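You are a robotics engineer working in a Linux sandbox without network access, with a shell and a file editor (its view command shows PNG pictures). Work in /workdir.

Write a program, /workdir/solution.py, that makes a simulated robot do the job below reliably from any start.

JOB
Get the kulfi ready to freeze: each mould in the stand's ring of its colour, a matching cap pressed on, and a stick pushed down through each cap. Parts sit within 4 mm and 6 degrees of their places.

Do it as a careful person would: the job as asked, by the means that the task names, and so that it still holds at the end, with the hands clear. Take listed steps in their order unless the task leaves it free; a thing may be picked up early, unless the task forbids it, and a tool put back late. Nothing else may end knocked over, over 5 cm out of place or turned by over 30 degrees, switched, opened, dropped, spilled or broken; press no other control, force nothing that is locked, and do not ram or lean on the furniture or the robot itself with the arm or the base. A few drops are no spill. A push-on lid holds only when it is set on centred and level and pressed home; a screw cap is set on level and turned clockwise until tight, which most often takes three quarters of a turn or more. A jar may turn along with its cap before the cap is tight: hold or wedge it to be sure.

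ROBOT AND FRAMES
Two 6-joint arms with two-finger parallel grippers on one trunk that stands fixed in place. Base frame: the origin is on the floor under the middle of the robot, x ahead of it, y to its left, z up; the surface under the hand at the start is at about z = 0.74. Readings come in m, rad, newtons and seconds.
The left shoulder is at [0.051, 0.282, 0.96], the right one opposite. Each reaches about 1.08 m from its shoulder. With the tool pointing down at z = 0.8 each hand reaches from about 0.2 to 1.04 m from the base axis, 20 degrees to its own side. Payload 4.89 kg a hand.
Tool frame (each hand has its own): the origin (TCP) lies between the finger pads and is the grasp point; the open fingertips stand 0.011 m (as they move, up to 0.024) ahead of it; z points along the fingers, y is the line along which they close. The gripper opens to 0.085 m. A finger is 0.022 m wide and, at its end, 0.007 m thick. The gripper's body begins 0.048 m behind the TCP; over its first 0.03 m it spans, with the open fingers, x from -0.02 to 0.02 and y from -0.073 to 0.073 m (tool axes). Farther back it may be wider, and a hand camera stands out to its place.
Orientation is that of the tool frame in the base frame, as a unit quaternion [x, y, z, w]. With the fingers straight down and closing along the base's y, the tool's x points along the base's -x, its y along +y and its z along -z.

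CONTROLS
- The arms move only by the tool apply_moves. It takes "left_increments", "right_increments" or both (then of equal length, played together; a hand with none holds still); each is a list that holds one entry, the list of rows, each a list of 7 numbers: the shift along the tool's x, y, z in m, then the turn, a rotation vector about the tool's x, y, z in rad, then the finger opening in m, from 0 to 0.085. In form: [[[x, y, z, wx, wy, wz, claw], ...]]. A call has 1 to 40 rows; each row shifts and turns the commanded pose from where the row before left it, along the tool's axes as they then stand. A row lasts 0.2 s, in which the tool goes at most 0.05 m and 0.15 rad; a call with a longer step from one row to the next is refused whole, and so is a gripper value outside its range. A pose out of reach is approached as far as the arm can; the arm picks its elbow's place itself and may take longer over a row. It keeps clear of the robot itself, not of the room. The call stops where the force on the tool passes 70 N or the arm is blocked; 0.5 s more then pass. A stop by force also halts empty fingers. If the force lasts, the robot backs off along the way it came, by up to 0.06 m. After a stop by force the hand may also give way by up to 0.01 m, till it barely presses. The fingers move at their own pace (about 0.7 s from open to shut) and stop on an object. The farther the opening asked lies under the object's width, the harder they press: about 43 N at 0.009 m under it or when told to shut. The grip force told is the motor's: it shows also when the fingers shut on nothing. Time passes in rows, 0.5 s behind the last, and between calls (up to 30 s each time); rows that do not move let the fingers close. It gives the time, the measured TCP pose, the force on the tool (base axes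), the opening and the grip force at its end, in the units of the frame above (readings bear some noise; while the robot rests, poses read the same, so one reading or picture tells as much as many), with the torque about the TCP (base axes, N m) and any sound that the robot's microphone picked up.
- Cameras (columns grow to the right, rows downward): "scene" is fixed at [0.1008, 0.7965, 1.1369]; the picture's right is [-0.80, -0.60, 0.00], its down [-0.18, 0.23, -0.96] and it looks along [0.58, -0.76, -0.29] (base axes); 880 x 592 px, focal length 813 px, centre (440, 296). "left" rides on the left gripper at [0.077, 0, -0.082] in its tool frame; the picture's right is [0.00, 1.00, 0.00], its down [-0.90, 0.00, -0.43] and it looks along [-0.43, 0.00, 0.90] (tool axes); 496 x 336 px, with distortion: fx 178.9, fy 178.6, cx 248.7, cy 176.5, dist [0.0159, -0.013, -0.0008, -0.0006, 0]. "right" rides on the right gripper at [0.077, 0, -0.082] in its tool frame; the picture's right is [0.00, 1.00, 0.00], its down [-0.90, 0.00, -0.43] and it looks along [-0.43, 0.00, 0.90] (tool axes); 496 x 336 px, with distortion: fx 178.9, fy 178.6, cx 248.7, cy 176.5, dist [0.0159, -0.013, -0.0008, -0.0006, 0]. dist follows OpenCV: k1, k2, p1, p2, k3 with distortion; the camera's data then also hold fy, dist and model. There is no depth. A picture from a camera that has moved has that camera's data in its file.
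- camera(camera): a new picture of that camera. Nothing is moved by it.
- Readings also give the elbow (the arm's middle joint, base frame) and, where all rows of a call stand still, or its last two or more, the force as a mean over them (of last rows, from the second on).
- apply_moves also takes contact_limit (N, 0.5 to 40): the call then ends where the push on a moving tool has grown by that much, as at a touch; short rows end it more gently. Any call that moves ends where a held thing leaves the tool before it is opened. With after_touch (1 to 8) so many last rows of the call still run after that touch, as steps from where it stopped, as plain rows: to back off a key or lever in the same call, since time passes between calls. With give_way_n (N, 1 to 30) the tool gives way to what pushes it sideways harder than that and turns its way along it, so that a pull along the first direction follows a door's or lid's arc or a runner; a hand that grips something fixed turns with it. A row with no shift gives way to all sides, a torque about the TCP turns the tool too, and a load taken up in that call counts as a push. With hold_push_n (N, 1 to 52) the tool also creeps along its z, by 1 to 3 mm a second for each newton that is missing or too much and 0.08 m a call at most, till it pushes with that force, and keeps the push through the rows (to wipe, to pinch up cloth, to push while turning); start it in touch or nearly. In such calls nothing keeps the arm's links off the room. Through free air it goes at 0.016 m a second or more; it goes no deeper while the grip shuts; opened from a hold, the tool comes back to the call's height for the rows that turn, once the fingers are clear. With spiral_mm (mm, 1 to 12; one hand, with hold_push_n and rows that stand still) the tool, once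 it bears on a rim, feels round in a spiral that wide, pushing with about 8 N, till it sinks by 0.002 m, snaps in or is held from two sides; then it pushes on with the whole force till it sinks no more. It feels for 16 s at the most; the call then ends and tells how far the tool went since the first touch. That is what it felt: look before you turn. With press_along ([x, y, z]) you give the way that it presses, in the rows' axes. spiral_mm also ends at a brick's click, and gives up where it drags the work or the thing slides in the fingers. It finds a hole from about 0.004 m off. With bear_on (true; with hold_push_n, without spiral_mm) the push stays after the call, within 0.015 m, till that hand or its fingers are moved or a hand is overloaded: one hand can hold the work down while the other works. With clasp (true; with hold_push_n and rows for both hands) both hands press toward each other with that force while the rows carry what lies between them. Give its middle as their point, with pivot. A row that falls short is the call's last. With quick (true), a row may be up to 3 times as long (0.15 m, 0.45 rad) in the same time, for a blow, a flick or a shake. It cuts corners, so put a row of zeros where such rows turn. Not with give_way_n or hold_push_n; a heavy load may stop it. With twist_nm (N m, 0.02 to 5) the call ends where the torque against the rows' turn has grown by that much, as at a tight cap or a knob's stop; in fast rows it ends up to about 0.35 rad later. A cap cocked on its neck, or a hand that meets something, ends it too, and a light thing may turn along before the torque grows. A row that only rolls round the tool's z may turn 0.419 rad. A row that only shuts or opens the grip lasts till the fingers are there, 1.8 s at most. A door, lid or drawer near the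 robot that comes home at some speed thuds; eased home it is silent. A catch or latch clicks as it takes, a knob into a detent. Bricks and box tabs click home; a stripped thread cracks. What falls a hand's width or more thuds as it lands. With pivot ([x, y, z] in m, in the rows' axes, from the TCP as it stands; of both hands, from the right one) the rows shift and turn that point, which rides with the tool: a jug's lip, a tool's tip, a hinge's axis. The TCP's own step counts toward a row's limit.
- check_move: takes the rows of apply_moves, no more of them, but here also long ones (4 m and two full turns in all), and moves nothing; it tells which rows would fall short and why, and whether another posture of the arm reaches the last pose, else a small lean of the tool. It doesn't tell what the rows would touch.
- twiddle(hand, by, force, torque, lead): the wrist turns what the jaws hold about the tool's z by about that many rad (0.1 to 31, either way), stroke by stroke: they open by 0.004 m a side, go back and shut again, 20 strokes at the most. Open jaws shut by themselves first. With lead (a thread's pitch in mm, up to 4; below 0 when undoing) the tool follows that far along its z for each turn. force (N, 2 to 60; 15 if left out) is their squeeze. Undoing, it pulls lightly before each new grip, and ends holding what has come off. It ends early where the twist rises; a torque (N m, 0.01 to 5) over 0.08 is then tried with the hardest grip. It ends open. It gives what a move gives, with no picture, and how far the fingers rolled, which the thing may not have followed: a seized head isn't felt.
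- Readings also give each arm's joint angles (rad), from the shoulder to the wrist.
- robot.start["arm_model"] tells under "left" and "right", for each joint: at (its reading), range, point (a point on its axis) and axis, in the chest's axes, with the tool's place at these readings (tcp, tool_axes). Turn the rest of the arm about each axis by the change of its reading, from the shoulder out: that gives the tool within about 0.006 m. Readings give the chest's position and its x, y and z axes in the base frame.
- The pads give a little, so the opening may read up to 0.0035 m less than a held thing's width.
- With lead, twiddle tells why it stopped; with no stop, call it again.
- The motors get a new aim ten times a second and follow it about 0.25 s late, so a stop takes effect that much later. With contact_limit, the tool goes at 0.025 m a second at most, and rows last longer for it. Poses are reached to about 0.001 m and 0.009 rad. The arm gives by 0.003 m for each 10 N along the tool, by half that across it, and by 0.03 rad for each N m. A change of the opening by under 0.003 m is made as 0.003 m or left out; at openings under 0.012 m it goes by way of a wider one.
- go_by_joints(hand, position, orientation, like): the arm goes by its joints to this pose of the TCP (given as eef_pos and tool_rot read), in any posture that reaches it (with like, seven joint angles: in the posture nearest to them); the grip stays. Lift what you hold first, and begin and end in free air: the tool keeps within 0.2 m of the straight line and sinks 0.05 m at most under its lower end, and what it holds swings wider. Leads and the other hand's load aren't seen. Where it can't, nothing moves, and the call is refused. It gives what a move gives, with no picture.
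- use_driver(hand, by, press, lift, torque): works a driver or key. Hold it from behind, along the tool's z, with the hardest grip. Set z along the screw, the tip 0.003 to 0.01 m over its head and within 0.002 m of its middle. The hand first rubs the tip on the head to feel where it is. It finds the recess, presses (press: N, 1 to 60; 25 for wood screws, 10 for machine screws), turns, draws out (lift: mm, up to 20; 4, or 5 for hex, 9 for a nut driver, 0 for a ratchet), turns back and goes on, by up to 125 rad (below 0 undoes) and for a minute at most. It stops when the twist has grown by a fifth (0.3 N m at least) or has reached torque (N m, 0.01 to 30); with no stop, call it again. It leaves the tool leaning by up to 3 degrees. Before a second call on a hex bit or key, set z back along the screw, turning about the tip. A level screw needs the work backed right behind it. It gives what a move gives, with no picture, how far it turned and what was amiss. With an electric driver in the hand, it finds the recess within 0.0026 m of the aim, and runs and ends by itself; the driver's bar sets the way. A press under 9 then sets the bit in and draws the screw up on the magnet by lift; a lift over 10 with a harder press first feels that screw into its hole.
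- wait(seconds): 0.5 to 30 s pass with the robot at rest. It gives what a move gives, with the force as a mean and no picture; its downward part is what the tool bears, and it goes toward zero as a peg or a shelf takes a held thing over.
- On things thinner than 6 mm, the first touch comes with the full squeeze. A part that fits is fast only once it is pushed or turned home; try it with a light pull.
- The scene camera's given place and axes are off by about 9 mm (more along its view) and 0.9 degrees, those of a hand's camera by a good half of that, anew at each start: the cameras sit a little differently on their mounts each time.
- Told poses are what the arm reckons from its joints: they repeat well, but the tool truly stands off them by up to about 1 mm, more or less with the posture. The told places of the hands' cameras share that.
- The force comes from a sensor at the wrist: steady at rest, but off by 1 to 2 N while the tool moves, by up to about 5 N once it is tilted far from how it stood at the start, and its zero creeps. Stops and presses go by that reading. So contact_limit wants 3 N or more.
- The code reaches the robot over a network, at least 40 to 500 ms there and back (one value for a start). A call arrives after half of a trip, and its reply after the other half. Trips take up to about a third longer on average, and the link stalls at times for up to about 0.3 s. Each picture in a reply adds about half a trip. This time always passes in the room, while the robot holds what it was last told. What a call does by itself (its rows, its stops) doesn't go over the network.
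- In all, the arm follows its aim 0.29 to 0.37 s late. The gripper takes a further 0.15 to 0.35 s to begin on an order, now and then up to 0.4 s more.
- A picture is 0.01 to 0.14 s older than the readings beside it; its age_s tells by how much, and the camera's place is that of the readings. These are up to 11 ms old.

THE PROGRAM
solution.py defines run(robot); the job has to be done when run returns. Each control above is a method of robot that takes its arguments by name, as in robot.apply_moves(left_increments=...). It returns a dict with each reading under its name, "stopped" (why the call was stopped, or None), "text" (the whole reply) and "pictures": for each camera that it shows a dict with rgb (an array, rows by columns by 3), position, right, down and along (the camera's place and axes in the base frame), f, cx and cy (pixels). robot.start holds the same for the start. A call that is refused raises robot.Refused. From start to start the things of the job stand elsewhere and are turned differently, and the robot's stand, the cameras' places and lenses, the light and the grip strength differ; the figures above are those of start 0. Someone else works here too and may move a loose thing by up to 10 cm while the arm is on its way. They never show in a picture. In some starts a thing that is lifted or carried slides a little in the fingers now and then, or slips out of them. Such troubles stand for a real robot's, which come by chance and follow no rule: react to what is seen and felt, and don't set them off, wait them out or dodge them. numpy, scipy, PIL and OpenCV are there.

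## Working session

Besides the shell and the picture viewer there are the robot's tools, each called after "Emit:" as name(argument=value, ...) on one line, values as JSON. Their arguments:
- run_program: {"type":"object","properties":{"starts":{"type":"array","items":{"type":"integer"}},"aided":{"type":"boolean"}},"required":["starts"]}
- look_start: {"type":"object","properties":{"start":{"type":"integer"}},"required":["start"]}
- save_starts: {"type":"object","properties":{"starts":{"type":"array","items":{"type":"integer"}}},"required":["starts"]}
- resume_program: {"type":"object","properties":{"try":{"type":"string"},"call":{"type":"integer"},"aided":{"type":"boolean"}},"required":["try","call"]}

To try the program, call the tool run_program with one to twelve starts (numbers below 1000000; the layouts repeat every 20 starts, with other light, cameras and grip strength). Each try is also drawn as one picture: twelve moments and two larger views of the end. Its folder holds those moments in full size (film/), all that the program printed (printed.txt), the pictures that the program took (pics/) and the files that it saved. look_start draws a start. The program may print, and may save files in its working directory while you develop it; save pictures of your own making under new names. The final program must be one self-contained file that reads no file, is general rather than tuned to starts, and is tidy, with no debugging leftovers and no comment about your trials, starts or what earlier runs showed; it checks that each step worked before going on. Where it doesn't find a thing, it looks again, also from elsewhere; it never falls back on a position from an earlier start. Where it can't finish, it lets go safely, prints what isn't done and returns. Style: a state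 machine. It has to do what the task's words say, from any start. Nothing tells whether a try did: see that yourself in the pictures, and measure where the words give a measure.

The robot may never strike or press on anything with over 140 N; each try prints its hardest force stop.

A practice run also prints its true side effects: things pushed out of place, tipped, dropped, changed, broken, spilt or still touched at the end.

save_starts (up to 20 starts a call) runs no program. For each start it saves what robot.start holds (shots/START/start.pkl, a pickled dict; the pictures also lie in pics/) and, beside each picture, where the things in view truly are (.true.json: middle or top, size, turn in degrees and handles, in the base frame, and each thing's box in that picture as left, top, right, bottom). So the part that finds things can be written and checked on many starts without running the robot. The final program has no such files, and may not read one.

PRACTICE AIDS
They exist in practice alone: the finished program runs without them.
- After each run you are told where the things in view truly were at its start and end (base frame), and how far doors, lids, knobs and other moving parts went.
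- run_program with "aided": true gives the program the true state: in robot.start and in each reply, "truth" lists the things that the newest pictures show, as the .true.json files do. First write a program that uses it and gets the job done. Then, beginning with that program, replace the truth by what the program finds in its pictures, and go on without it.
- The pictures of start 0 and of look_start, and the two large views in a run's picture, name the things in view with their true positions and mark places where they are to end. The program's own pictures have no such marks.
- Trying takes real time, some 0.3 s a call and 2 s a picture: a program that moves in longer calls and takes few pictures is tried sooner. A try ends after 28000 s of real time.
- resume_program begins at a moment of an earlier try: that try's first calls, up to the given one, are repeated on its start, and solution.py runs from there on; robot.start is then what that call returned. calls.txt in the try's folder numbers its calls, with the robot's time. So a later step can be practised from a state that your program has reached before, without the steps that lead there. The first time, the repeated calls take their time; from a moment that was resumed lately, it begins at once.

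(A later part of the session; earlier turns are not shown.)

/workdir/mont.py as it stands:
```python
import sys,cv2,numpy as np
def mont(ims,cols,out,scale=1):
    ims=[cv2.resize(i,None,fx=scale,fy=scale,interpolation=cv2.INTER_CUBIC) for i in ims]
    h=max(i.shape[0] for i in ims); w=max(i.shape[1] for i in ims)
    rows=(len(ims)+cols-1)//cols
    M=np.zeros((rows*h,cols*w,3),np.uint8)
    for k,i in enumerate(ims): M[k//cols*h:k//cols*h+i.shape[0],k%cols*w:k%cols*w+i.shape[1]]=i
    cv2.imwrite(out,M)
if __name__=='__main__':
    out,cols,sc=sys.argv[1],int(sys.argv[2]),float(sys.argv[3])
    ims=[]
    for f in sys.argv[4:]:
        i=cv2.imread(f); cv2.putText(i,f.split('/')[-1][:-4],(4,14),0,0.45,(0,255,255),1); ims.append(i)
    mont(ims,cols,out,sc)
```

```bash
cd /workdir && cat > lib0.py <<'E'
import numpy as np, time, pickle
from scipy.spatial.transform import Rotation as Rot
np.set_printoptions(precision=4,suppress=True,linewidth=200)
DOWN = Rot.from_quat([0,1,0,0])
def ori(yaw=0., pitch=0.):
    return Rot.from_euler('z',yaw)*Rot.from_euler('y',pitch)*DOWN
class R:
    def __init__(s, robot):
        s.r=robot; s.last=dict(robot.start); s.log=[]
        s.claw={h:min(0.085,s.last[h+'_grip_width']) for h in('left','right')}
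        s.cmd={h:s.pose(h) for h in('left','right')}
    def pose(s,h): return np.array(s.last[h+'_eef_pos']), Rot.from_quat(s.last[h+'_tool_rot'])
    def rows(s,h,p,R,claw,step,astep=0.14,n=None):
        p0,R0=s.cmd[h]; p=np.array(p,float)
        rv=(R0.inv()*R).as_rotvec()
        n=n or max(1,int(np.ceil(max(np.linalg.norm(p-p0)/step,np.linalg.norm(rv)/astep))))
        out=[]
        for i in range(n):
            Ri=R0*Rot.from_rotvec(rv*i/n)
            out.append([*map(float,Ri.inv().apply((p-p0)/n)),*map(float,rv/n),claw])
        return out
    def call(s,name,**k):
        t=time.time(); r=getattr(s.r,name)(**k); s.last.update(r); 
        s.dt=time.time()-t
        return r
    def go(s,h,p,R=None,claw=None,step=0.04,hold=0,**k):
        if R is None: R=s.cmd[h][1]
        if claw is not None: s.claw[h]=claw
        rows=s.rows(h,p,R,s.claw[h],step)+[[0,0,0,0,0,0,s.claw[h]]]*hold
        r=s.call('apply_moves',**{h+'_increments':[rows]},**k)
        pm,Rm=s.pose(h); p=np.array(p,float)
        s.say(h,r,'go',np.round(p,4),'e',np.round((pm-p)*1000,1),np.round((Rm*R.inv()).as_rotvec()*1000))
        if r['stopped']:
            d=p-s.cmd[h][0]; 
            if np.linalg.norm(d)>1e-6: p=s.cmd[h][0]+d*((pm-s.cmd[h][0])@d)/(d@d)
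        s.cmd[h]=(p,R)
        return r
    def say(s,h,r,*a):
        print(*a,'| t',r.get('clock'),'p',r[h+'_eef_pos'],'F',r[h+'_contact_force'],'T',r[h+'_wrist_torque'],'w',r[h+'_grip_width'],r[h+'_finger_force'],(r['stopped'] or '')[:400],r.get('heard',''),{k:v for k,v in r.items() if k not in s.r.start and 'mean' not in k and 'allow' not in k and k!='heard'} or '')
    def snap(s,cam,tag=''):
        r=s.call('camera',camera=cam)
        s.log.append(dict(tag=tag,cam=cam,pic=dict(r['pictures'][cam]),state={k:v for k,v in s.last.items() if k not in('pictures',)}))
        return r
    def save(s,n='log.pkl'): pickle.dump(s.log,open(n,'wb'))
def tr(b,name): return [t for t in b.last['truth'] if name in t['name']]
def show(b,name,near=None):
    for t in tr(b,name):
        if near is None or np.linalg.norm(np.array(t['centre'][:2])-near[:2])<0.025: print('   T',t['name'],t['centre'],t['yaw'],t['tilt'],t['foot_top_z'])
E
cat lib0.py > solution.py; cat >> solution.py <<'E'
def run(robot):
    b=R(robot); h='right'
    ring=np.array([0.5471,0.1179])+0.062*np.array([np.cos(0.32+np.pi),np.sin(0.32+np.pi)])
    m=np.array([0.69,-0.122])
    b.go(h,[m[0],m[1],0.93],ori(0),claw=0.02,hold=2); b.snap(h,'pre')
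    tgt=np.array([m[0],m[1],0.91])
    b.go(h,tgt,hold=2)
    for i in range(3): b.go(h,b.cmd[h][0]+tgt-b.pose(h)[0],ori(0)*b.pose(h)[1].inv()*b.cmd[h][1],hold=1)
    b.go(h,b.cmd[h][0]+[0,0,-0.033],step=0.01,contact_limit=4); b.snap(h,'at')
    b.go(h,b.cmd[h][0],claw=0.0,hold=2); b.snap(h,'held'); show(b,'stick',m)
    b.go(h,[m[0],m[1],1.0],step=0.02,hold=3); b.snap(h,'lifted'); show(b,'stick',m)
    b.go(h,[ring[0],ring[1],1.0],step=0.03,hold=2); b.snap(h,'over'); show(b,'stick',ring)
    tgt=np.array([ring[0]+0.0003,ring[1],0.988])
    b.go(h,tgt,hold=2)
    for i in range(2): b.go(h,b.cmd[h][0]+tgt-b.pose(h)[0],ori(0)*b.pose(h)[1].inv()*b.cmd[h][1],hold=1)
    b.snap(h,'over'); b.snap('scene'); show(b,'stick',ring)
    for i in range(14):
        r=b.go(h,b.cmd[h][0]-[0,0,0.01],step=0.002,contact_limit=4,hold=0)
        if i%3==0 or r['stopped']: b.snap(h,'down'); show(b,'stick',ring)
        if r['stopped']: break
    for i in range(12):
        r=b.go(h,b.cmd[h][0]-[0,0,0.0015],hold=2)
        if i%2: b.snap(h,'press'); show(b,'stick',ring)
        if r['right_contact_force'][2]>25: break
    b.snap('scene')
    b.save()
E
```

```text
(no output)
```

Emit:
resume_program(try="runs/005_start10", call=93, aided=true)

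```text
start 10: the program ran to its end; ended at 177 s after 51 calls; force stops 0; side effects: kulfi stick is still touched; picture: runs/006_start10/film.png
truly, at the start (base frame, m): round kulfi stand middle [0.547, 0.118, 0.79], turned -102.0 degrees; green kulfi mould middle [0.542, 0.46, 0.795], turned -90.0 degrees; kulfi stick middle [0.69, -0.05, 0.81], turned -90.0 degrees; orange kulfi mould middle [0.627, 0.385, 0.795], turned -90.0 degrees; kulfi stick middle [0.69, -0.086, 0.81], turned -90.0 degrees; pink kulfi mould middle [0.542, 0.31, 0.795], turned -90.0 degrees; kulfi stick middle [0.69, -0.122, 0.81], turned -90.0 degrees; green kulfi mould middle [0.542, 0.385, 0.795], turned -90.0 degrees; kulfi stick middle [0.69, -0.158, 0.81], turned -90.0 degrees; orange kulfi mould middle [0.627, 0.31, 0.795], turned -90.0 degrees; kulfi stick middle [0.69, -0.194, 0.81], turned -90.0 degrees; pink kulfi mould middle [0.627, 0.46, 0.795], turned -90.0 degrees; kulfi stick middle [0.69, -0.23, 0.81], turned -90.0 degrees; green kulfi cap middle [0.501, -0.218, 0.758], turned 177.0 degrees; orange kulfi cap middle [0.489, -0.045, 0.758], turned 159.0 degrees; pink kulfi cap middle [0.498, -0.14, 0.758], turned -69.0 degrees
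truly, at the end (base frame, m): round kulfi stand middle [0.547, 0.118, 0.79], turned -102.0 degrees; green kulfi mould middle [0.543, 0.46, 0.795], turned -90.0 degrees; kulfi stick middle [0.69, -0.05, 0.81], turned -90.0 degrees; orange kulfi mould middle [0.628, 0.385, 0.795], turned -90.0 degrees; kulfi stick middle [0.69, -0.086, 0.81], turned -90.0 degrees; pink kulfi mould middle [0.489, 0.097, 0.795], turned -162.0 degrees; kulfi stick middle [0.489, 0.098, 0.839], turned -90.0 degrees; green kulfi mould middle [0.543, 0.385, 0.795], turned -90.0 degrees; kulfi stick middle [0.69, -0.158, 0.81], turned -90.0 degrees; orange kulfi mould middle [0.628, 0.31, 0.795], turned -90.0 degrees; kulfi stick middle [0.69, -0.194, 0.81], turned -90.0 degrees; pink kulfi mould middle [0.628, 0.46, 0.795], turned -90.0 degrees; kulfi stick middle [0.69, -0.23, 0.81], turned -90.0 degrees; green kulfi cap middle [0.501, -0.218, 0.758], turned 177.0 degrees; orange kulfi cap middle [0.489, -0.045, 0.758], turned 159.0 degrees; pink kulfi cap middle [0.489, 0.097, 0.844], turned -68.0 degrees
sked; the commanded pose now lies on the row's line, as far along as the tool got  {'stopped in row 4 (right hand)': "the force on the tool changed by as much as was asked; the commanded pose now lies on the row's line, as far along as the tool got"}
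   T kulfi stick [0.488, 0.097, 0.839] -90.0 0 [0.776, 0.901]
go [0.4882 0.0974 0.9036] e [0.5 0.2 1.5] [ 2. -0. -4.] | t 161.0 p [0.4887, 0.0976, 0.9051] F [0.2, -0.2, 3.6] T [0.0, 0.07, 0.0] w 0.0059 46.0   
go [0.4882 0.0974 0.9021] e [0.6 0.3 3. ] [ 2. -0. -4.] | t 162.3 p [0.4888, 0.0977, 0.9051] F [-0.1, -0.5, 8.0] T [-0.03, 0.14, 0.0] w 0.0059 45.8   
   T kulfi stick [0.488, 0.097, 0.839] -90.0 0 [0.776, 0.901]
go [0.4882 0.0974 0.9006] e [0.7 0.5 4.5] [ 2. -0. -4.] | t 163.9 p [0.4889, 0.0979, 0.9051] F [-0.1, -0.4, 10.2] T [-0.09, 0.18, -0.01] w 0.0059 45.3   
go [0.4882 0.0974 0.8991] e [1.3 1.  5.9] [ 2. -0. -4.] | t 165.2 p [0.4895, 0.0984, 0.905] F [-0.3, -0.8, 14.3] T [-0.09, 0.16, 0.0] w 0.0059 45.9   
   T kulfi stick [0.489, 0.098, 0.839] -90.0 1 [0.776, 0.901]
go [0.4882 0.0974 0.8976] e [1.2 0.5 7.3] [ 6. -2. -4.] | t 166.7 p [0.4894, 0.0979, 0.9049] F [0.1, -0.3, 15.7] T [-0.08, 0.16, 0.0] w 0.0059 45.7   
go [0.4882 0.0974 0.8961] e [1.7 0.6 8.8] [ 6. -6. -4.] | t 168.1 p [0.4899, 0.098, 0.9049] F [-0.4, -0.5, 19.3] T [-0.1, -0.02, -0.01] w 0.0059 46.5   
   T kulfi stick [0.489, 0.098, 0.839] -90.0 1 [0.776, 0.901]
go [0.4882 0.0974 0.8946] e [2.  1.1 9.1] [ 4. -6. -4.] | t 169.6 p [0.4902, 0.0985, 0.9037] F [0.2, -1.0, 20.0] T [-0.14, 0.0, 0.0] w 0.0059 45.7   
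go [0.4882 0.0974 0.8931] e [2.  1.  9.6] [ 4. -6. -4.] | t 170.9 p [0.4902, 0.0984, 0.9027] F [-0.4, -0.9, 19.4] T [-0.14, 0.01, 0.0] w 0.0059 45.8   
   T kulfi stick [0.489, 0.098, 0.839] -90.0 1 [0.776, 0.901]
go [0.4882 0.0974 0.8916] e [2.  1.4 9.2] [ 2. -6. -4.] | t 172.5 p [0.4902, 0.0988, 0.9008] F [0.7, -1.4, 19.9] T [-0.16, 0.12, 0.0] w 0.0059 45.8   
go [0.4882 0.0974 0.8901] e [2.  0.7 9. ] [ 4. -6. -4.] | t 173.8 p [0.4902, 0.0981, 0.8991] F [0.3, -0.8, 19.7] T [-0.06, 0.06, 0.01] w 0.0059 45.9   
   T kulfi stick [0.489, 0.098, 0.839] -90.0 1 [0.776, 0.901]
go [0.4882 0.0974 0.8886] e [2.  0.9 9.5] [ 2. -6. -4.] | t 175.3 p [0.4902, 0.0983, 0.8981] F [0.3, -1.2, 19.4] T [-0.12, 0.04, 0.0] w 0.0059 45.9   
go [0.4882 0.0974 0.8871] e [2.5 0.9 9. ] [ 4. -4. -4.] | t 176.7 p [0.4907, 0.0983, 0.8961] F [-1.1, -0.9, 20.2] T [-0.17, 0.0, 0.0] w 0.0059 45.9   
   T kulfi stick [0.489, 0.098, 0.839] -90.0 1 [0.776, 0.901]
```

```bash
cd /workdir && d=$(ls -d runs/* | tail -1); echo $d; cut -c1-230 $d/printed.txt | head -22;  python3 mont.py /tmp/m.png 4 0.95 $(ls $d/pics/*right.png | grep -v /000_ | tail -20)
```

```text
runs/006_start10
go [ 0.69  -0.122  0.93 ] e [-0.1  0.  -1.2] [ 4.  2. -4.] | t 121.8 p [0.6899, -0.122, 0.9288] F [-0.1, 0.3, 0.2] T [-0.05, 0.0, 0.0] w 0.02 0.0   
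go [ 0.69  -0.122  0.91 ] e [-0.4  0.  -1.5] [ 4.  4. -4.] | t 123.4 p [0.6896, -0.122, 0.9085] F [0.1, 0.4, 1.3] T [-0.05, 0.03, -0.01] w 0.02 0.0   
go [ 0.6904 -0.122   0.9115] e [-0.3 -0.6 -0.7] [-0.  0.  2.] | t 124.5 p [0.6901, -0.1226, 0.9108] F [0.1, 0.3, 0.5] T [-0.02, 0.03, -0.01] w 0.02 0.1   
go [ 0.6903 -0.1214  0.9107] e [-0.3  0.4 -0.9] [ 4.  4. -2.] | t 125.7 p [0.69, -0.121, 0.9098] F [0.0, 0.2, 0.4] T [-0.02, 0.01, -0.01] w 0.02 0.1   
go [ 0.6903 -0.1224  0.9109] e [ 0.  -0.1 -1. ] [ 8.  8. -6.] | t 126.8 p [0.6903, -0.1225, 0.9099] F [-0.3, 0.0, 0.4] T [0.0, -0.02, -0.01] w 0.02 0.0   
go [ 0.6903 -0.1224  0.8779] e [-0.1  0.3 -0.8] [ 8.  8. -6.] | t 128.9 p [0.6902, -0.1221, 0.8771] F [0.1, -0.2, 0.9] T [0.04, 0.01, 0.0] w 0.02 0.0   
go [ 0.6903 -0.1224  0.8779] e [-0.2  0.4 -0.7] [ 0. -0. -6.] | t 131.1 p [0.6901, -0.122, 0.8772] F [-0.1, -0.4, 0.5] T [0.07, -0.01, 0.01] w 0.0059 45.7   
   T kulfi stick [0.69, -0.122, 0.81] -90.0 0 [0.748, 0.873]
go [ 0.69  -0.122  1.   ] e [-0.2 -0.3 -1.3] [ 0. -0. -6.] | t 134.0 p [0.6898, -0.1223, 0.9987] F [0.0, 0.1, 0.2] T [0.0, -0.01, -0.01] w 0.0059 45.4   
   T kulfi stick [0.689, -0.123, 0.932] -90.0 0 [0.869, 0.994]
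go [0.4882 0.0984 1.    ] e [ 0.4  0.6 -0.1] [ 2. -0. -6.] | t 137.3 p [0.4886, 0.099, 0.9999] F [0.5, 0.1, 0.3] T [0.0, 0.08, -0.01] w 0.0059 45.8   
   T kulfi stick [0.488, 0.099, 0.933] -90.0 0 [0.871, 0.996]
go [0.4885 0.0984 0.988 ] e [0.2 0.5 0.7] [ 2. -0. -6.] | t 138.9 p [0.4887, 0.0989, 0.9887] F [0.2, 0.2, 1.2] T [-0.02, 0.03, -0.01] w 0.0059 46.0   
go [0.4884 0.0979 0.9873] e [0.3 1.  0.3] [ 6.  4. -0.] | t 140.0 p [0.4887, 0.0989, 0.9876] F [-0.2, -0.2, 0.8] T [0.03, -0.02, 0.0] w 0.0059 46.0   
go [0.4882 0.0974 0.9877] e [0.6 0.  0. ] [ 2. -0. -4.] | t 141.2 p [0.4888, 0.0974, 0.9877] F [0.0, 0.3, 0.1] T [-0.03, 0.0, 0.01] w 0.0059 45.7   
   T kulfi stick [0.489, 0.097, 0.921] -90.0 0 [0.859, 0.984]
go [0.4882 0.0974 0.9777] e [1.  0.3 0.2] [ 2. -0. -4.] | t 143.6 p [0.4892, 0.0977, 0.9779] F [0.1, 0.1, 0.6] T [-0.02, 0.02, 0.0] w 0.0059 46.5   
   T kulfi stick [0.489, 0.097, 0.911] -90.0 0 [0.849, 0.974]
go [0.4882 0.0974 0.9677] e [ 1.3  0.5 -0.1] [ 2. -0. -4.] | t 145.7 p [0.4895, 0.0979, 0.9676] F [0.2, 0.0, 0.6] T [0.02, 0.04, 0.0] w 0.0059 45.9   
go [0.4882 0.0974 0.9577] e [1.3 0.5 0.3] [ 2. -0. -4.] | t 147.7 p [0.4895, 0.0979, 0.958] F [0.3, 0.5, 0.4] T [-0.05, 0.04, 0.0] w 0.0059 45.9   
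go [0.4882 0.0974 0.9477] e [ 1.4  0.6 -0.1] [ 4. -0. -4.] | t 149.6 p [0.4896, 0.098, 0.9476] F [0.5, 0.1, 0.9] T [0.0, 0.09, 0.0] w 0.0059 45.7   
   T kulfi stick [0.489, 0.098, 0.881] -90.0 0 [0.818, 0.943]
```

```bash
cd /workdir && d=$(ls -d runs/* | tail -1); cut -c1-170 $d/printed.txt | sed -n 23,33p; cat $d/calls.txt | tail -3; cat >> /tmp/x.py <<'E'
E
python3 - <<'E'
import pickle,cv2,sys
sys.path.insert(0,'/workdir')
from mont import mont
L=pickle.load(open('/workdir/runs/006_start10/log.pkl','rb'))
L5=pickle.load(open('/workdir/runs/005_start10/log.pkl','rb'))
ims=[e['pic']['rgb'][60:336,110:390,::-1].copy() for e in L5[:7]+L[:9] if e['cam']=='right']+[L[-1]['pic']['rgb'][260:540,400:680,::-1].copy(),L[-2]['pic']['rgb'][60:336,110:390,::-1].copy()]
mont(ims,4,'/tmp/m.png',1.7)
E
```

```text
go [0.4882 0.0974 0.9377] e [ 0.7 -0.2 -0.7] [ 2. -0. -4.] | t 151.8 p [0.4889, 0.0972, 0.937] F [0.0, 0.1, -0.3] T [-0.01, 0.01, 0.0] w 0.0059 45.9   
go [0.4882 0.0974 0.9277] e [ 1.1 -0.1 -0.6] [ 2. -0. -4.] | t 153.7 p [0.4893, 0.0973, 0.9271] F [0.2, 0.6, 0.6] T [-0.08, 0.03, 0.0] w 0.0059 45.9   
go [0.4882 0.0974 0.9177] e [ 0.6  0.4 -0.8] [ 4. -0. -4.] | t 155.7 p [0.4888, 0.0978, 0.9169] F [0.2, -0.1, 0.6] T [0.02, 0.03, 0.01] w 0.0059 46.1   
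   T kulfi stick [0.489, 0.098, 0.85] -90.0 0 [0.788, 0.913]
go [0.4882 0.0974 0.9077] e [ 0.6  0.3 -1. ] [ 4. -0. -4.] | t 157.8 p [0.4888, 0.0977, 0.9067] F [0.0, 0.4, 1.1] T [-0.05, 0.01, 0.0] w 0.0059 45.5   
go [0.4882 0.0974 0.8977] e [0.5 0.2 7.4] [ 4. -0. -4.] | t 159.2 p [0.4887, 0.0976, 0.9051] F [0.6, 0.0, 1.5] T [0.03, 0.08, 0.0] w 0.0059 45.5 stopped in row 4 (right h
   T kulfi stick [0.488, 0.097, 0.839] -90.0 0 [0.776, 0.901]
go [0.4882 0.0974 0.9036] e [0.5 0.2 1.5] [ 2. -0. -4.] | t 161.0 p [0.4887, 0.0976, 0.9051] F [0.2, -0.2, 3.6] T [0.0, 0.07, 0.0] w 0.0059 46.0   
go [0.4882 0.0974 0.9021] e [0.6 0.3 3. ] [ 2. -0. -4.] | t 162.3 p [0.4888, 0.0977, 0.9051] F [-0.1, -0.5, 8.0] T [-0.03, 0.14, 0.0] w 0.0059 45.8   
   T kulfi stick [0.488, 0.097, 0.839] -90.0 0 [0.776, 0.901]
go [0.4882 0.0974 0.9006] e [0.7 0.5 4.5] [ 2. -0. -4.] | t 163.9 p [0.4889, 0.0979, 0.9051] F [-0.1, -0.4, 10.2] T [-0.09, 0.18, -0.01] w 0.0059 45.3   
142 176.7 s apply_moves
143 176.8 s camera
144 177.0 s camera
```

View /tmp/m.png

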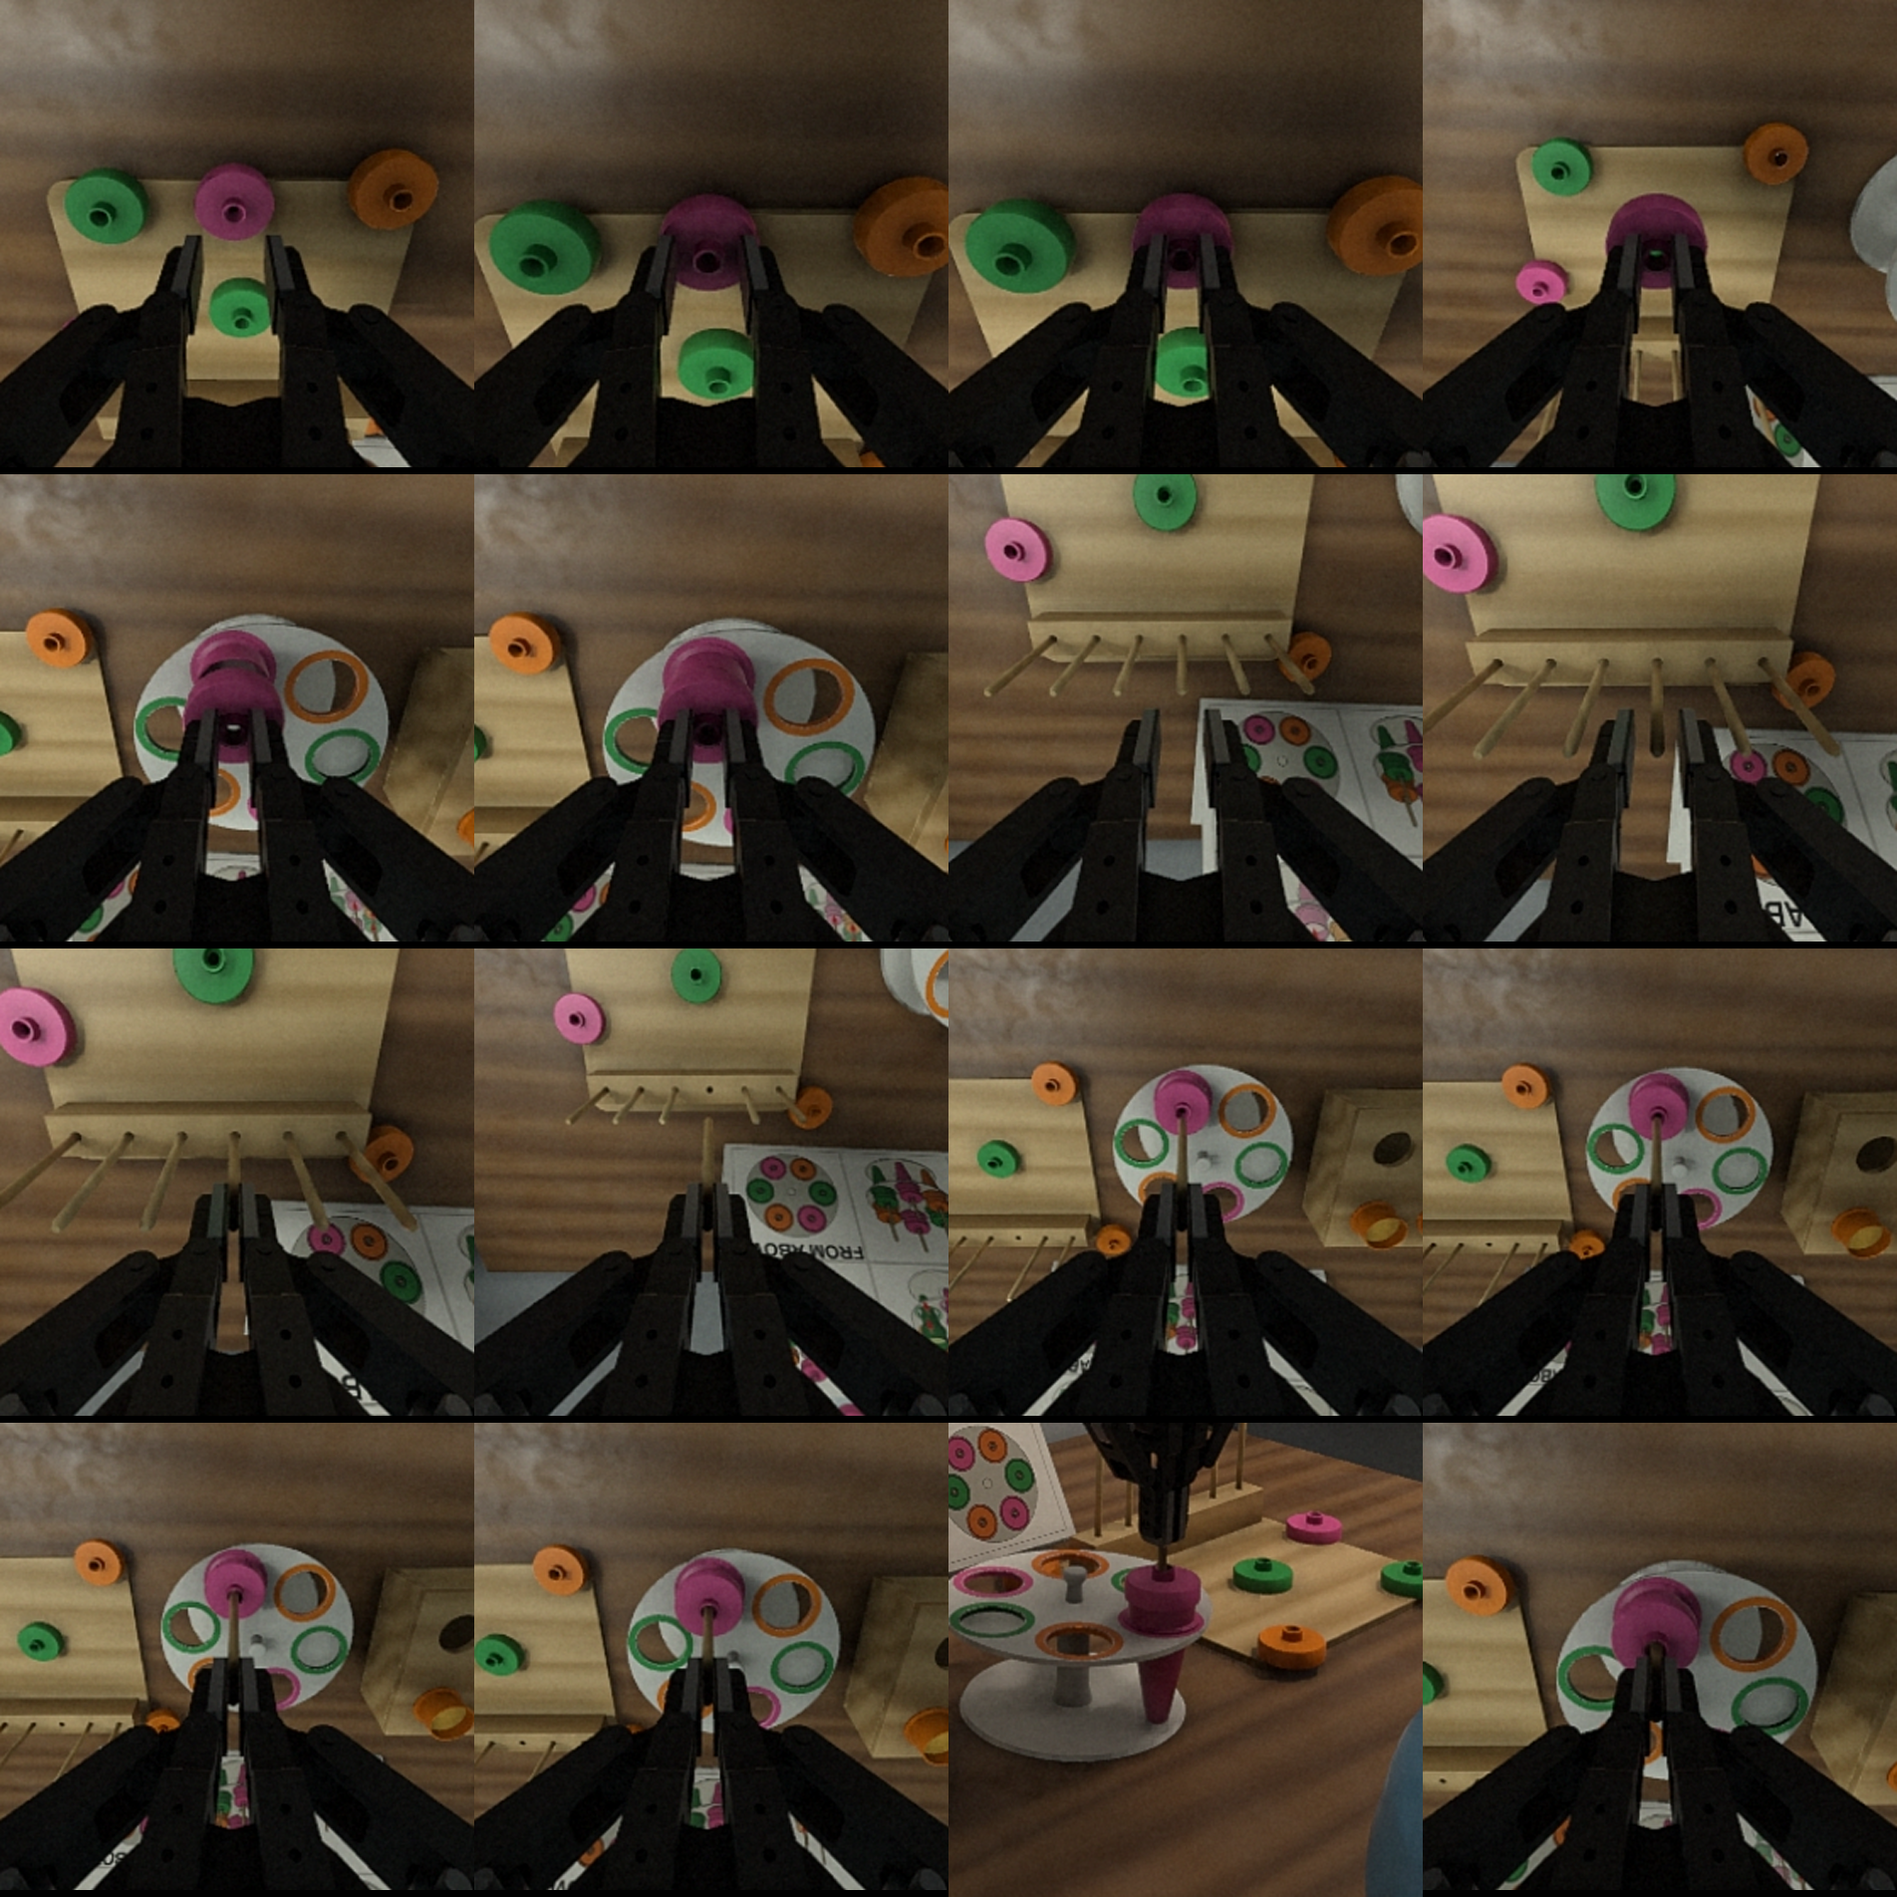

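```bash
cd /workdir && cat lib0.py > solution.py; cat >> solution.py <<'E'
def run(robot):
    b=R(robot); h='right'; b.claw[h]=0
    ring=np.array([0.4888,0.0978])
    b.cmd[h]=(np.array([0.4882,0.0974,0.8871]),ori(0))
    b.go(h,[0.4882,0.0974,0.897],hold=2); b.snap(h); show(b,'stick',ring)
    b.go(h,[0.4882,0.0974,0.900],hold=2); b.snap(h); show(b,'stick',ring)
    b.go(h,[0.4882,0.0974,0.98],step=0.01,hold=2); b.snap(h); show(b,'stick',ring)
    for dx,dy in((0,.002),(0,.0035),(0,.005),(-.0035,0),(.0035,0)):
        b.go(h,[0.4882+dx,0.0974+dy,0.98],hold=2)
        b.go(h,[0.4882+dx,0.0974+dy,0.95],step=0.003,contact_limit=4); b.snap(h); show(b,'stick',ring); show(b,'stand')
        b.go(h,[0.4882+dx,0.0974+dy,0.98],hold=0)
    b.go(h,[0.4882,0.0974,0.98],hold=2)
    b.go(h,[0.4882,0.0974,0.88],step=0.005,contact_limit=4); b.snap(h); show(b,'stick',ring)
    b.go(h,b.cmd[h][0],claw=0.02,hold=1)
    b.go(h,[0.4882,0.0974,0.94]); b.snap(h); show(b,'stick',ring)
    b.go(h,[0.4882,0.0974,0.94],claw=0.0,hold=2)
    b.go(h,[0.4882,0.0974,0.915],step=0.003,contact_limit=4)
    for i in range(10):
        r=b.go(h,b.cmd[h][0]-[0,0,0.003],hold=2)
        if r['right_contact_force'][2]>48: break
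    b.snap(h,'press'); show(b,'stick',ring); show(b,'stand')
    b.go(h,[0.4882,0.0974,0.96]); b.snap(h); show(b,'stick',ring)
    b.save()
E
```

```text
(no output)
```

Emit:
resume_program(try="runs/006_start10", call=144, aided=true)

```text
start 10: the program ran to its end; ended at 230 s after 46 calls; force stops 0; side effects: none; picture: runs/007_start10/film.png
truly, at the start (base frame, m): round kulfi stand middle [0.547, 0.118, 0.79], turned -102.0 degrees; green kulfi mould middle [0.542, 0.46, 0.795], turned -90.0 degrees; kulfi stick middle [0.69, -0.05, 0.81], turned -90.0 degrees; orange kulfi mould middle [0.627, 0.385, 0.795], turned -90.0 degrees; kulfi stick middle [0.69, -0.086, 0.81], turned -90.0 degrees; pink kulfi mould middle [0.542, 0.31, 0.795], turned -90.0 degrees; kulfi stick middle [0.69, -0.122, 0.81], turned -90.0 degrees; green kulfi mould middle [0.542, 0.385, 0.795], turned -90.0 degrees; kulfi stick middle [0.69, -0.158, 0.81], turned -90.0 degrees; orange kulfi mould middle [0.627, 0.31, 0.795], turned -90.0 degrees; kulfi stick middle [0.69, -0.194, 0.81], turned -90.0 degrees; pink kulfi mould middle [0.627, 0.46, 0.795], turned -90.0 degrees; kulfi stick middle [0.69, -0.23, 0.81], turned -90.0 degrees; green kulfi cap middle [0.501, -0.218, 0.758], turned 177.0 degrees; orange kulfi cap middle [0.489, -0.045, 0.758], turned 159.0 degrees; pink kulfi cap middle [0.498, -0.14, 0.758], turned -69.0 degrees
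truly, at the end (base frame, m): round kulfi stand middle [0.547, 0.118, 0.79], turned -102.0 degrees; green kulfi mould middle [0.543, 0.46, 0.795], turned -90.0 degrees; kulfi stick middle [0.69, -0.05, 0.81], turned -90.0 degrees; orange kulfi mould middle [0.628, 0.385, 0.795], turned -90.0 degrees; kulfi stick middle [0.69, -0.086, 0.81], turned -90.0 degrees; pink kulfi mould middle [0.488, 0.098, 0.795], turned -162.0 degrees; kulfi stick middle [0.487, 0.097, 0.839], turned -90.0 degrees; green kulfi mould middle [0.543, 0.385, 0.795], turned -90.0 degrees; kulfi stick middle [0.69, -0.158, 0.81], turned -90.0 degrees; orange kulfi mould middle [0.628, 0.31, 0.795], turned -90.0 degrees; kulfi stick middle [0.69, -0.194, 0.81], turned -90.0 degrees; pink kulfi mould middle [0.628, 0.46, 0.795], turned -90.0 degrees; kulfi stick middle [0.69, -0.23, 0.81], turned -90.0 degrees; green kulfi cap middle [0.501, -0.218, 0.758], turned 177.0 degrees; orange kulfi cap middle [0.489, -0.045, 0.758], turned 159.0 degrees; pink kulfi cap middle [0.488, 0.098, 0.844], turned -68.0 degrees
4.] | t 212.2 p [0.4891, 0.0977, 0.9407] F [-0.1, 0.4, -0.1] T [-0.04, 0.0, -0.02] w 0.02 0.0   
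   T kulfi stick [0.487, 0.097, 0.838] -90.0 0 [0.776, 0.901]
go [0.4882 0.0974 0.94  ] e [0.7 0.4 0.6] [-2. -4. -4.] | t 214.2 p [0.4889, 0.0978, 0.9406] F [-0.3, 0.1, -0.4] T [-0.01, -0.03, -0.01] w 0.0 38.5   
go [0.4882 0.0974 0.915 ] e [ 1.   0.7 10.2] [-4. -4. -4.] | t 216.5 p [0.4892, 0.0981, 0.9252] F [0.1, 0.0, 1.6] T [0.02, 0.03, 0.01] w 0.0 38.3 stopped in row 7 (right hand): the force on the tool changed by as much as was asked; the commanded pose now lies on the row's line, as far along as the tool got  {'stopped in row 7 (right hand)': "the force on the tool changed by as much as was asked; the commanded pose now lies on the row's line, as far along as the tool got"}
go [0.4882 0.0974 0.9222] e [1.3 1.  2.8] [-2. -6. -4.] | t 217.8 p [0.4895, 0.0984, 0.925] F [-0.1, 0.1, 6.9] T [-0.01, 0.02, 0.01] w 0.0 37.9   
go [0.4882 0.0974 0.9192] e [1.4 0.9 5.7] [ 2. -8. -4.] | t 219.1 p [0.4896, 0.0983, 0.9249] F [0.1, 0.1, 12.1] T [0.01, 0.05, 0.01] w 0.0 37.5   
go [0.4882 0.0974 0.9162] e [1.8 1.3 8.4] [  4. -10.  -4.] | t 220.5 p [0.49, 0.0987, 0.9246] F [0.1, 0.4, 18.2] T [-0.05, 0.04, 0.0] w 0.0 37.4   
go [0.4882 0.0974 0.9132] e [ 2.   1.2 11.3] [  4. -12.  -4.] | t 221.8 p [0.4902, 0.0986, 0.9245] F [0.1, 0.4, 22.9] T [-0.03, 0.04, 0.0] w 0.0 38.1   
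go [0.4882 0.0974 0.9102] e [ 1.9  1.8 14.2] [  6. -14.  -4.] | t 223.2 p [0.4901, 0.0992, 0.9244] F [-1.2, -1.0, 29.1] T [0.0, 0.12, 0.01] w 0.0 37.4   
go [0.4882 0.0974 0.9072] e [ 2.   1.8 17.1] [  6. -14.  -4.] | t 224.5 p [0.4902, 0.0992, 0.9243] F [-1.8, -1.9, 35.4] T [-0.03, 0.2, 0.02] w 0.0 38.5   
go [0.4882 0.0974 0.9042] e [ 2.   1.8 20.1] [  8. -14.  -4.] | t 225.9 p [0.4902, 0.0992, 0.9243] F [-3.2, -3.0, 41.8] T [-0.05, 0.18, 0.01] w 0.0 37.8   
go [0.4882 0.0974 0.9012] e [ 1.9  1.8 23.3] [  8. -16.  -4.] | t 227.3 p [0.4901, 0.0992, 0.9245] F [-4.2, -4.0, 47.8] T [-0.07, 0.19, 0.01] w 0.0 37.9   
go [0.4882 0.0974 0.8982] e [ 1.9  1.9 26.2] [  8. -16.  -4.] | t 228.6 p [0.4901, 0.0993, 0.9244] F [-4.9, -4.6, 54.2] T [-0.13, 0.27, 0.01] w 0.0 38.0   
   T kulfi stick [0.488, 0.098, 0.838] -90.0 2 [0.776, 0.901]
   T round kulfi stand [0.547, 0.118, 0.79] -102.0 0 [0.74, 0.84]
go [0.4882 0.0974 0.96  ] e [ 0.9  0.2 -0.1] [-2. -4. -4.] | t 229.9 p [0.4891, 0.0976, 0.9599] F [0.1, 0.1, 0.3] T [-0.02, 0.02, -0.02] w 0.0 38.2   
   T kulfi stick [0.487, 0.097, 0.839] -90.0 0 [0.776, 0.901]
```

```bash
cd /workdir && d=$(ls -d runs/* | tail -1); echo $d; cut -c1-190 $d/printed.txt | head -44
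```

```text
runs/007_start10
go [0.4882 0.0974 0.897 ] e [ 0.8  0.  -0.1] [-4. -4. -4.] | t 178.5 p [0.489, 0.0974, 0.8969] F [0.6, 0.4, 0.2] T [-0.04, 0.09, -0.01] w 0.0059 45.9   
   T kulfi stick [0.488, 0.097, 0.839] -90.0 1 [0.777, 0.902]
go [0.4882 0.0974 0.9   ] e [0.8 0.  0.2] [-2. -4. -4.] | t 180.0 p [0.489, 0.0974, 0.9002] F [0.2, 0.3, 0.1] T [-0.03, 0.05, -0.02] w 0.0059 45.6   
   T kulfi stick [0.488, 0.097, 0.843] -90.0 1 [0.78, 0.905]
go [0.4882 0.0974 0.98  ] e [ 0.7 -0.1 -0.2] [-4. -4. -4.] | t 182.9 p [0.4889, 0.0973, 0.9798] F [-0.2, 0.4, 0.1] T [-0.04, -0.02, -0.02] w 0.0059 45.9   
   T kulfi stick [0.488, 0.097, 0.922] -90.0 1 [0.859, 0.985]
go [0.4882 0.0994 0.98  ] e [ 0.6  0.5 -0.3] [-4. -4. -4.] | t 184.5 p [0.4888, 0.0999, 0.9797] F [0.6, -0.2, 0.0] T [0.05, 0.09, 0.0] w 0.0059 46.1   
go [0.4882 0.0994 0.95  ] e [ 0.7  0.6 22.2] [-2. -4. -4.] | t 186.1 p [0.4889, 0.1, 0.9722] F [0.1, 0.3, 0.2] T [-0.02, 0.01, -0.01] w 0.0059 45.6 stopped in row 5 (right hand): the force o
   T kulfi stick [0.488, 0.1, 0.915] -90.0 1 [0.852, 0.977]
   T round kulfi stand [0.547, 0.118, 0.79] -102.0 0 [0.74, 0.84]
go [0.4882 0.0994 0.98  ] e [0.9 0.5 0.3] [-2. -4. -4.] | t 187.2 p [0.4891, 0.0999, 0.9803] F [0.2, -0.1, 0.3] T [0.02, 0.05, -0.01] w 0.0059 46.3   
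go [0.4882 0.1009 0.98  ] e [0.7 0.6 0.7] [-2. -4. -4.] | t 188.5 p [0.4889, 0.1015, 0.9807] F [0.1, -0.1, 0.1] T [0.03, 0.02, -0.01] w 0.0059 46.3   
go [0.4882 0.1009 0.95  ] e [ 0.4  0.  22.3] [-4. -4. -4.] | t 190.1 p [0.4886, 0.1009, 0.9723] F [0.4, -0.7, 1.2] T [0.02, 0.11, 0.0] w 0.0059 45.6 stopped in row 5 (right hand): the force 
   T kulfi stick [0.488, 0.101, 0.915] -90.0 1 [0.852, 0.977]
   T round kulfi stand [0.547, 0.118, 0.79] -102.0 0 [0.74, 0.84]
go [0.4882 0.1009 0.98  ] e [0.6 0.2 0.3] [-2. -4. -4.] | t 191.2 p [0.4888, 0.1011, 0.9803] F [-0.1, -0.1, 0.3] T [0.03, 0.0, -0.01] w 0.0059 45.9   
go [0.4882 0.1024 0.98  ] e [0.6 0.2 0.3] [-2. -4. -4.] | t 192.5 p [0.4888, 0.1026, 0.9803] F [0.3, 0.0, 0.7] T [0.0, 0.04, 0.0] w 0.0059 45.7   
go [0.4882 0.1024 0.95  ] e [ 0.3  0.1 23.4] [-4. -4. -4.] | t 194.2 p [0.4885, 0.1025, 0.9734] F [-0.2, 0.1, 0.8] T [-0.05, -0.02, 0.01] w 0.0059 45.7 stopped in row 5 (right hand): the for
   T kulfi stick [0.488, 0.102, 0.916] -90.0 1 [0.853, 0.978]
   T round kulfi stand [0.547, 0.118, 0.79] -102.0 0 [0.74, 0.84]
go [0.4882 0.1024 0.98  ] e [ 0.4 -0.1  0.4] [-2. -4. -4.] | t 195.4 p [0.4886, 0.1023, 0.9804] F [-0.2, -0.2, -0.1] T [0.03, -0.02, 0.0] w 0.0059 45.6   
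go [0.4847 0.0974 0.98  ] e [0.5 0.8 0.2] [-4. -4. -4.] | t 196.7 p [0.4852, 0.0982, 0.9802] F [0.0, 0.6, 0.5] T [-0.07, 0.01, 0.0] w 0.0059 46.0   
go [0.4847 0.0974 0.95  ] e [ 0.4  1.3 24.2] [-2. -6. -4.] | t 198.3 p [0.4851, 0.0987, 0.9742] F [0.1, 0.5, 0.7] T [-0.04, -0.01, 0.0] w 0.0059 46.0 stopped in row 5 (right hand): the force
   T kulfi stick [0.484, 0.098, 0.916] -90.0 1 [0.854, 0.979]
   T round kulfi stand [0.547, 0.118, 0.79] -102.0 0 [0.74, 0.84]
go [0.4847 0.0974 0.98  ] e [ 0.5  0.9 -0.3] [-4. -4. -4.] | t 199.4 p [0.4852, 0.0983, 0.9797] F [0.4, 0.1, 0.0] T [0.01, 0.07, -0.01] w 0.0059 46.2   
go [0.4917 0.0974 0.98  ] e [ 0.4  0.4 -0.1] [-4. -4. -4.] | t 200.8 p [0.4921, 0.0978, 0.9799] F [-0.3, 0.0, 0.5] T [-0.01, -0.02, -0.01] w 0.0059 45.3   
go [0.4917 0.0974 0.95  ] e [ 0.1  0.6 22.1] [-4. -4. -4.] | t 202.5 p [0.4918, 0.098, 0.9721] F [0.5, 0.6, -0.2] T [-0.07, 0.09, -0.02] w 0.0059 46.0 stopped in row 5 (right hand): the forc
   T kulfi stick [0.491, 0.098, 0.915] -90.0 1 [0.852, 0.977]
   T round kulfi stand [0.547, 0.118, 0.79] -102.0 0 [0.74, 0.84]
go [0.4917 0.0974 0.98  ] e [0.2 0.6 0.4] [-2. -4. -4.] | t 203.6 p [0.4919, 0.098, 0.9804] F [0.3, 0.4, 0.0] T [-0.04, 0.07, 0.0] w 0.0059 46.3   
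go [0.4882 0.0974 0.98  ] e [0.9 0.3 0.6] [-2. -4. -4.] | t 204.9 p [0.4891, 0.0977, 0.9806] F [0.5, -0.2, -0.1] T [0.05, 0.07, -0.01] w 0.0059 46.1   
go [0.4882 0.0974 0.88  ] e [ 1.1  0.2 15.9] [-2. -4. -4.] | t 209.4 p [0.4893, 0.0976, 0.8959] F [0.0, -0.1, 1.4] T [0.02, -0.02, 0.01] w 0.0059 45.7 stopped in row 19 (right hand): the for
   T kulfi stick [0.488, 0.097, 0.839] -90.0 1 [0.776, 0.901]
go [0.4882 0.0974 0.8959] e [1.1 0.1 0. ] [-4. -4. -4.] | t 211.1 p [0.4893, 0.0975, 0.8959] F [0.0, -0.1, 1.0] T [0.01, 0.01, 0.01] w 0.02 0.3   
go [0.4882 0.0974 0.94  ] e [0.9 0.3 0.7] [-2. -6. -4.] | t 212.2 p [0.4891, 0.0977, 0.9407] F [-0.1, 0.4, -0.1] T [-0.04, 0.0, -0.02] w 0.02 0.0   
   T kulfi stick [0.487, 0.097, 0.838] -90.0 0 [0.776, 0.901]
go [0.4882 0.0974 0.94  ] e [0.7 0.4 0.6] [-2. -4. -4.] | t 214.2 p [0.4889, 0.0978, 0.9406] F [-0.3, 0.1, -0.4] T [-0.01, -0.03, -0.01] w 0.0 38.5   
go [0.4882 0.0974 0.915 ] e [ 1.   0.7 10.2] [-4. -4. -4.] | t 216.5 p [0.4892, 0.0981, 0.9252] F [0.1, 0.0, 1.6] T [0.02, 0.03, 0.01] w 0.0 38.3 stopped in row 7 (right hand): the force on 
go [0.4882 0.0974 0.9222] e [1.3 1.  2.8] [-2. -6. -4.] | t 217.8 p [0.4895, 0.0984, 0.925] F [-0.1, 0.1, 6.9] T [-0.01, 0.02, 0.01] w 0.0 37.9   
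go [0.4882 0.0974 0.9192] e [1.4 0.9 5.7] [ 2. -8. -4.] | t 219.1 p [0.4896, 0.0983, 0.9249] F [0.1, 0.1, 12.1] T [0.01, 0.05, 0.01] w 0.0 37.5   
go [0.4882 0.0974 0.9162] e [1.8 1.3 8.4] [  4. -10.  -4.] | t 220.5 p [0.49, 0.0987, 0.9246] F [0.1, 0.4, 18.2] T [-0.05, 0.04, 0.0] w 0.0 37.4   
go [0.4882 0.0974 0.9132] e [ 2.   1.2 11.3] [  4. -12.  -4.] | t 221.8 p [0.4902, 0.0986, 0.9245] F [0.1, 0.4, 22.9] T [-0.03, 0.04, 0.0] w 0.0 38.1   
go [0.4882 0.0974 0.9102] e [ 1.9  1.8 14.2] [  6. -14.  -4.] | t 223.2 p [0.4901, 0.0992, 0.9244] F [-1.2, -1.0, 29.1] T [0.0, 0.12, 0.01] w 0.0 37.4   
```

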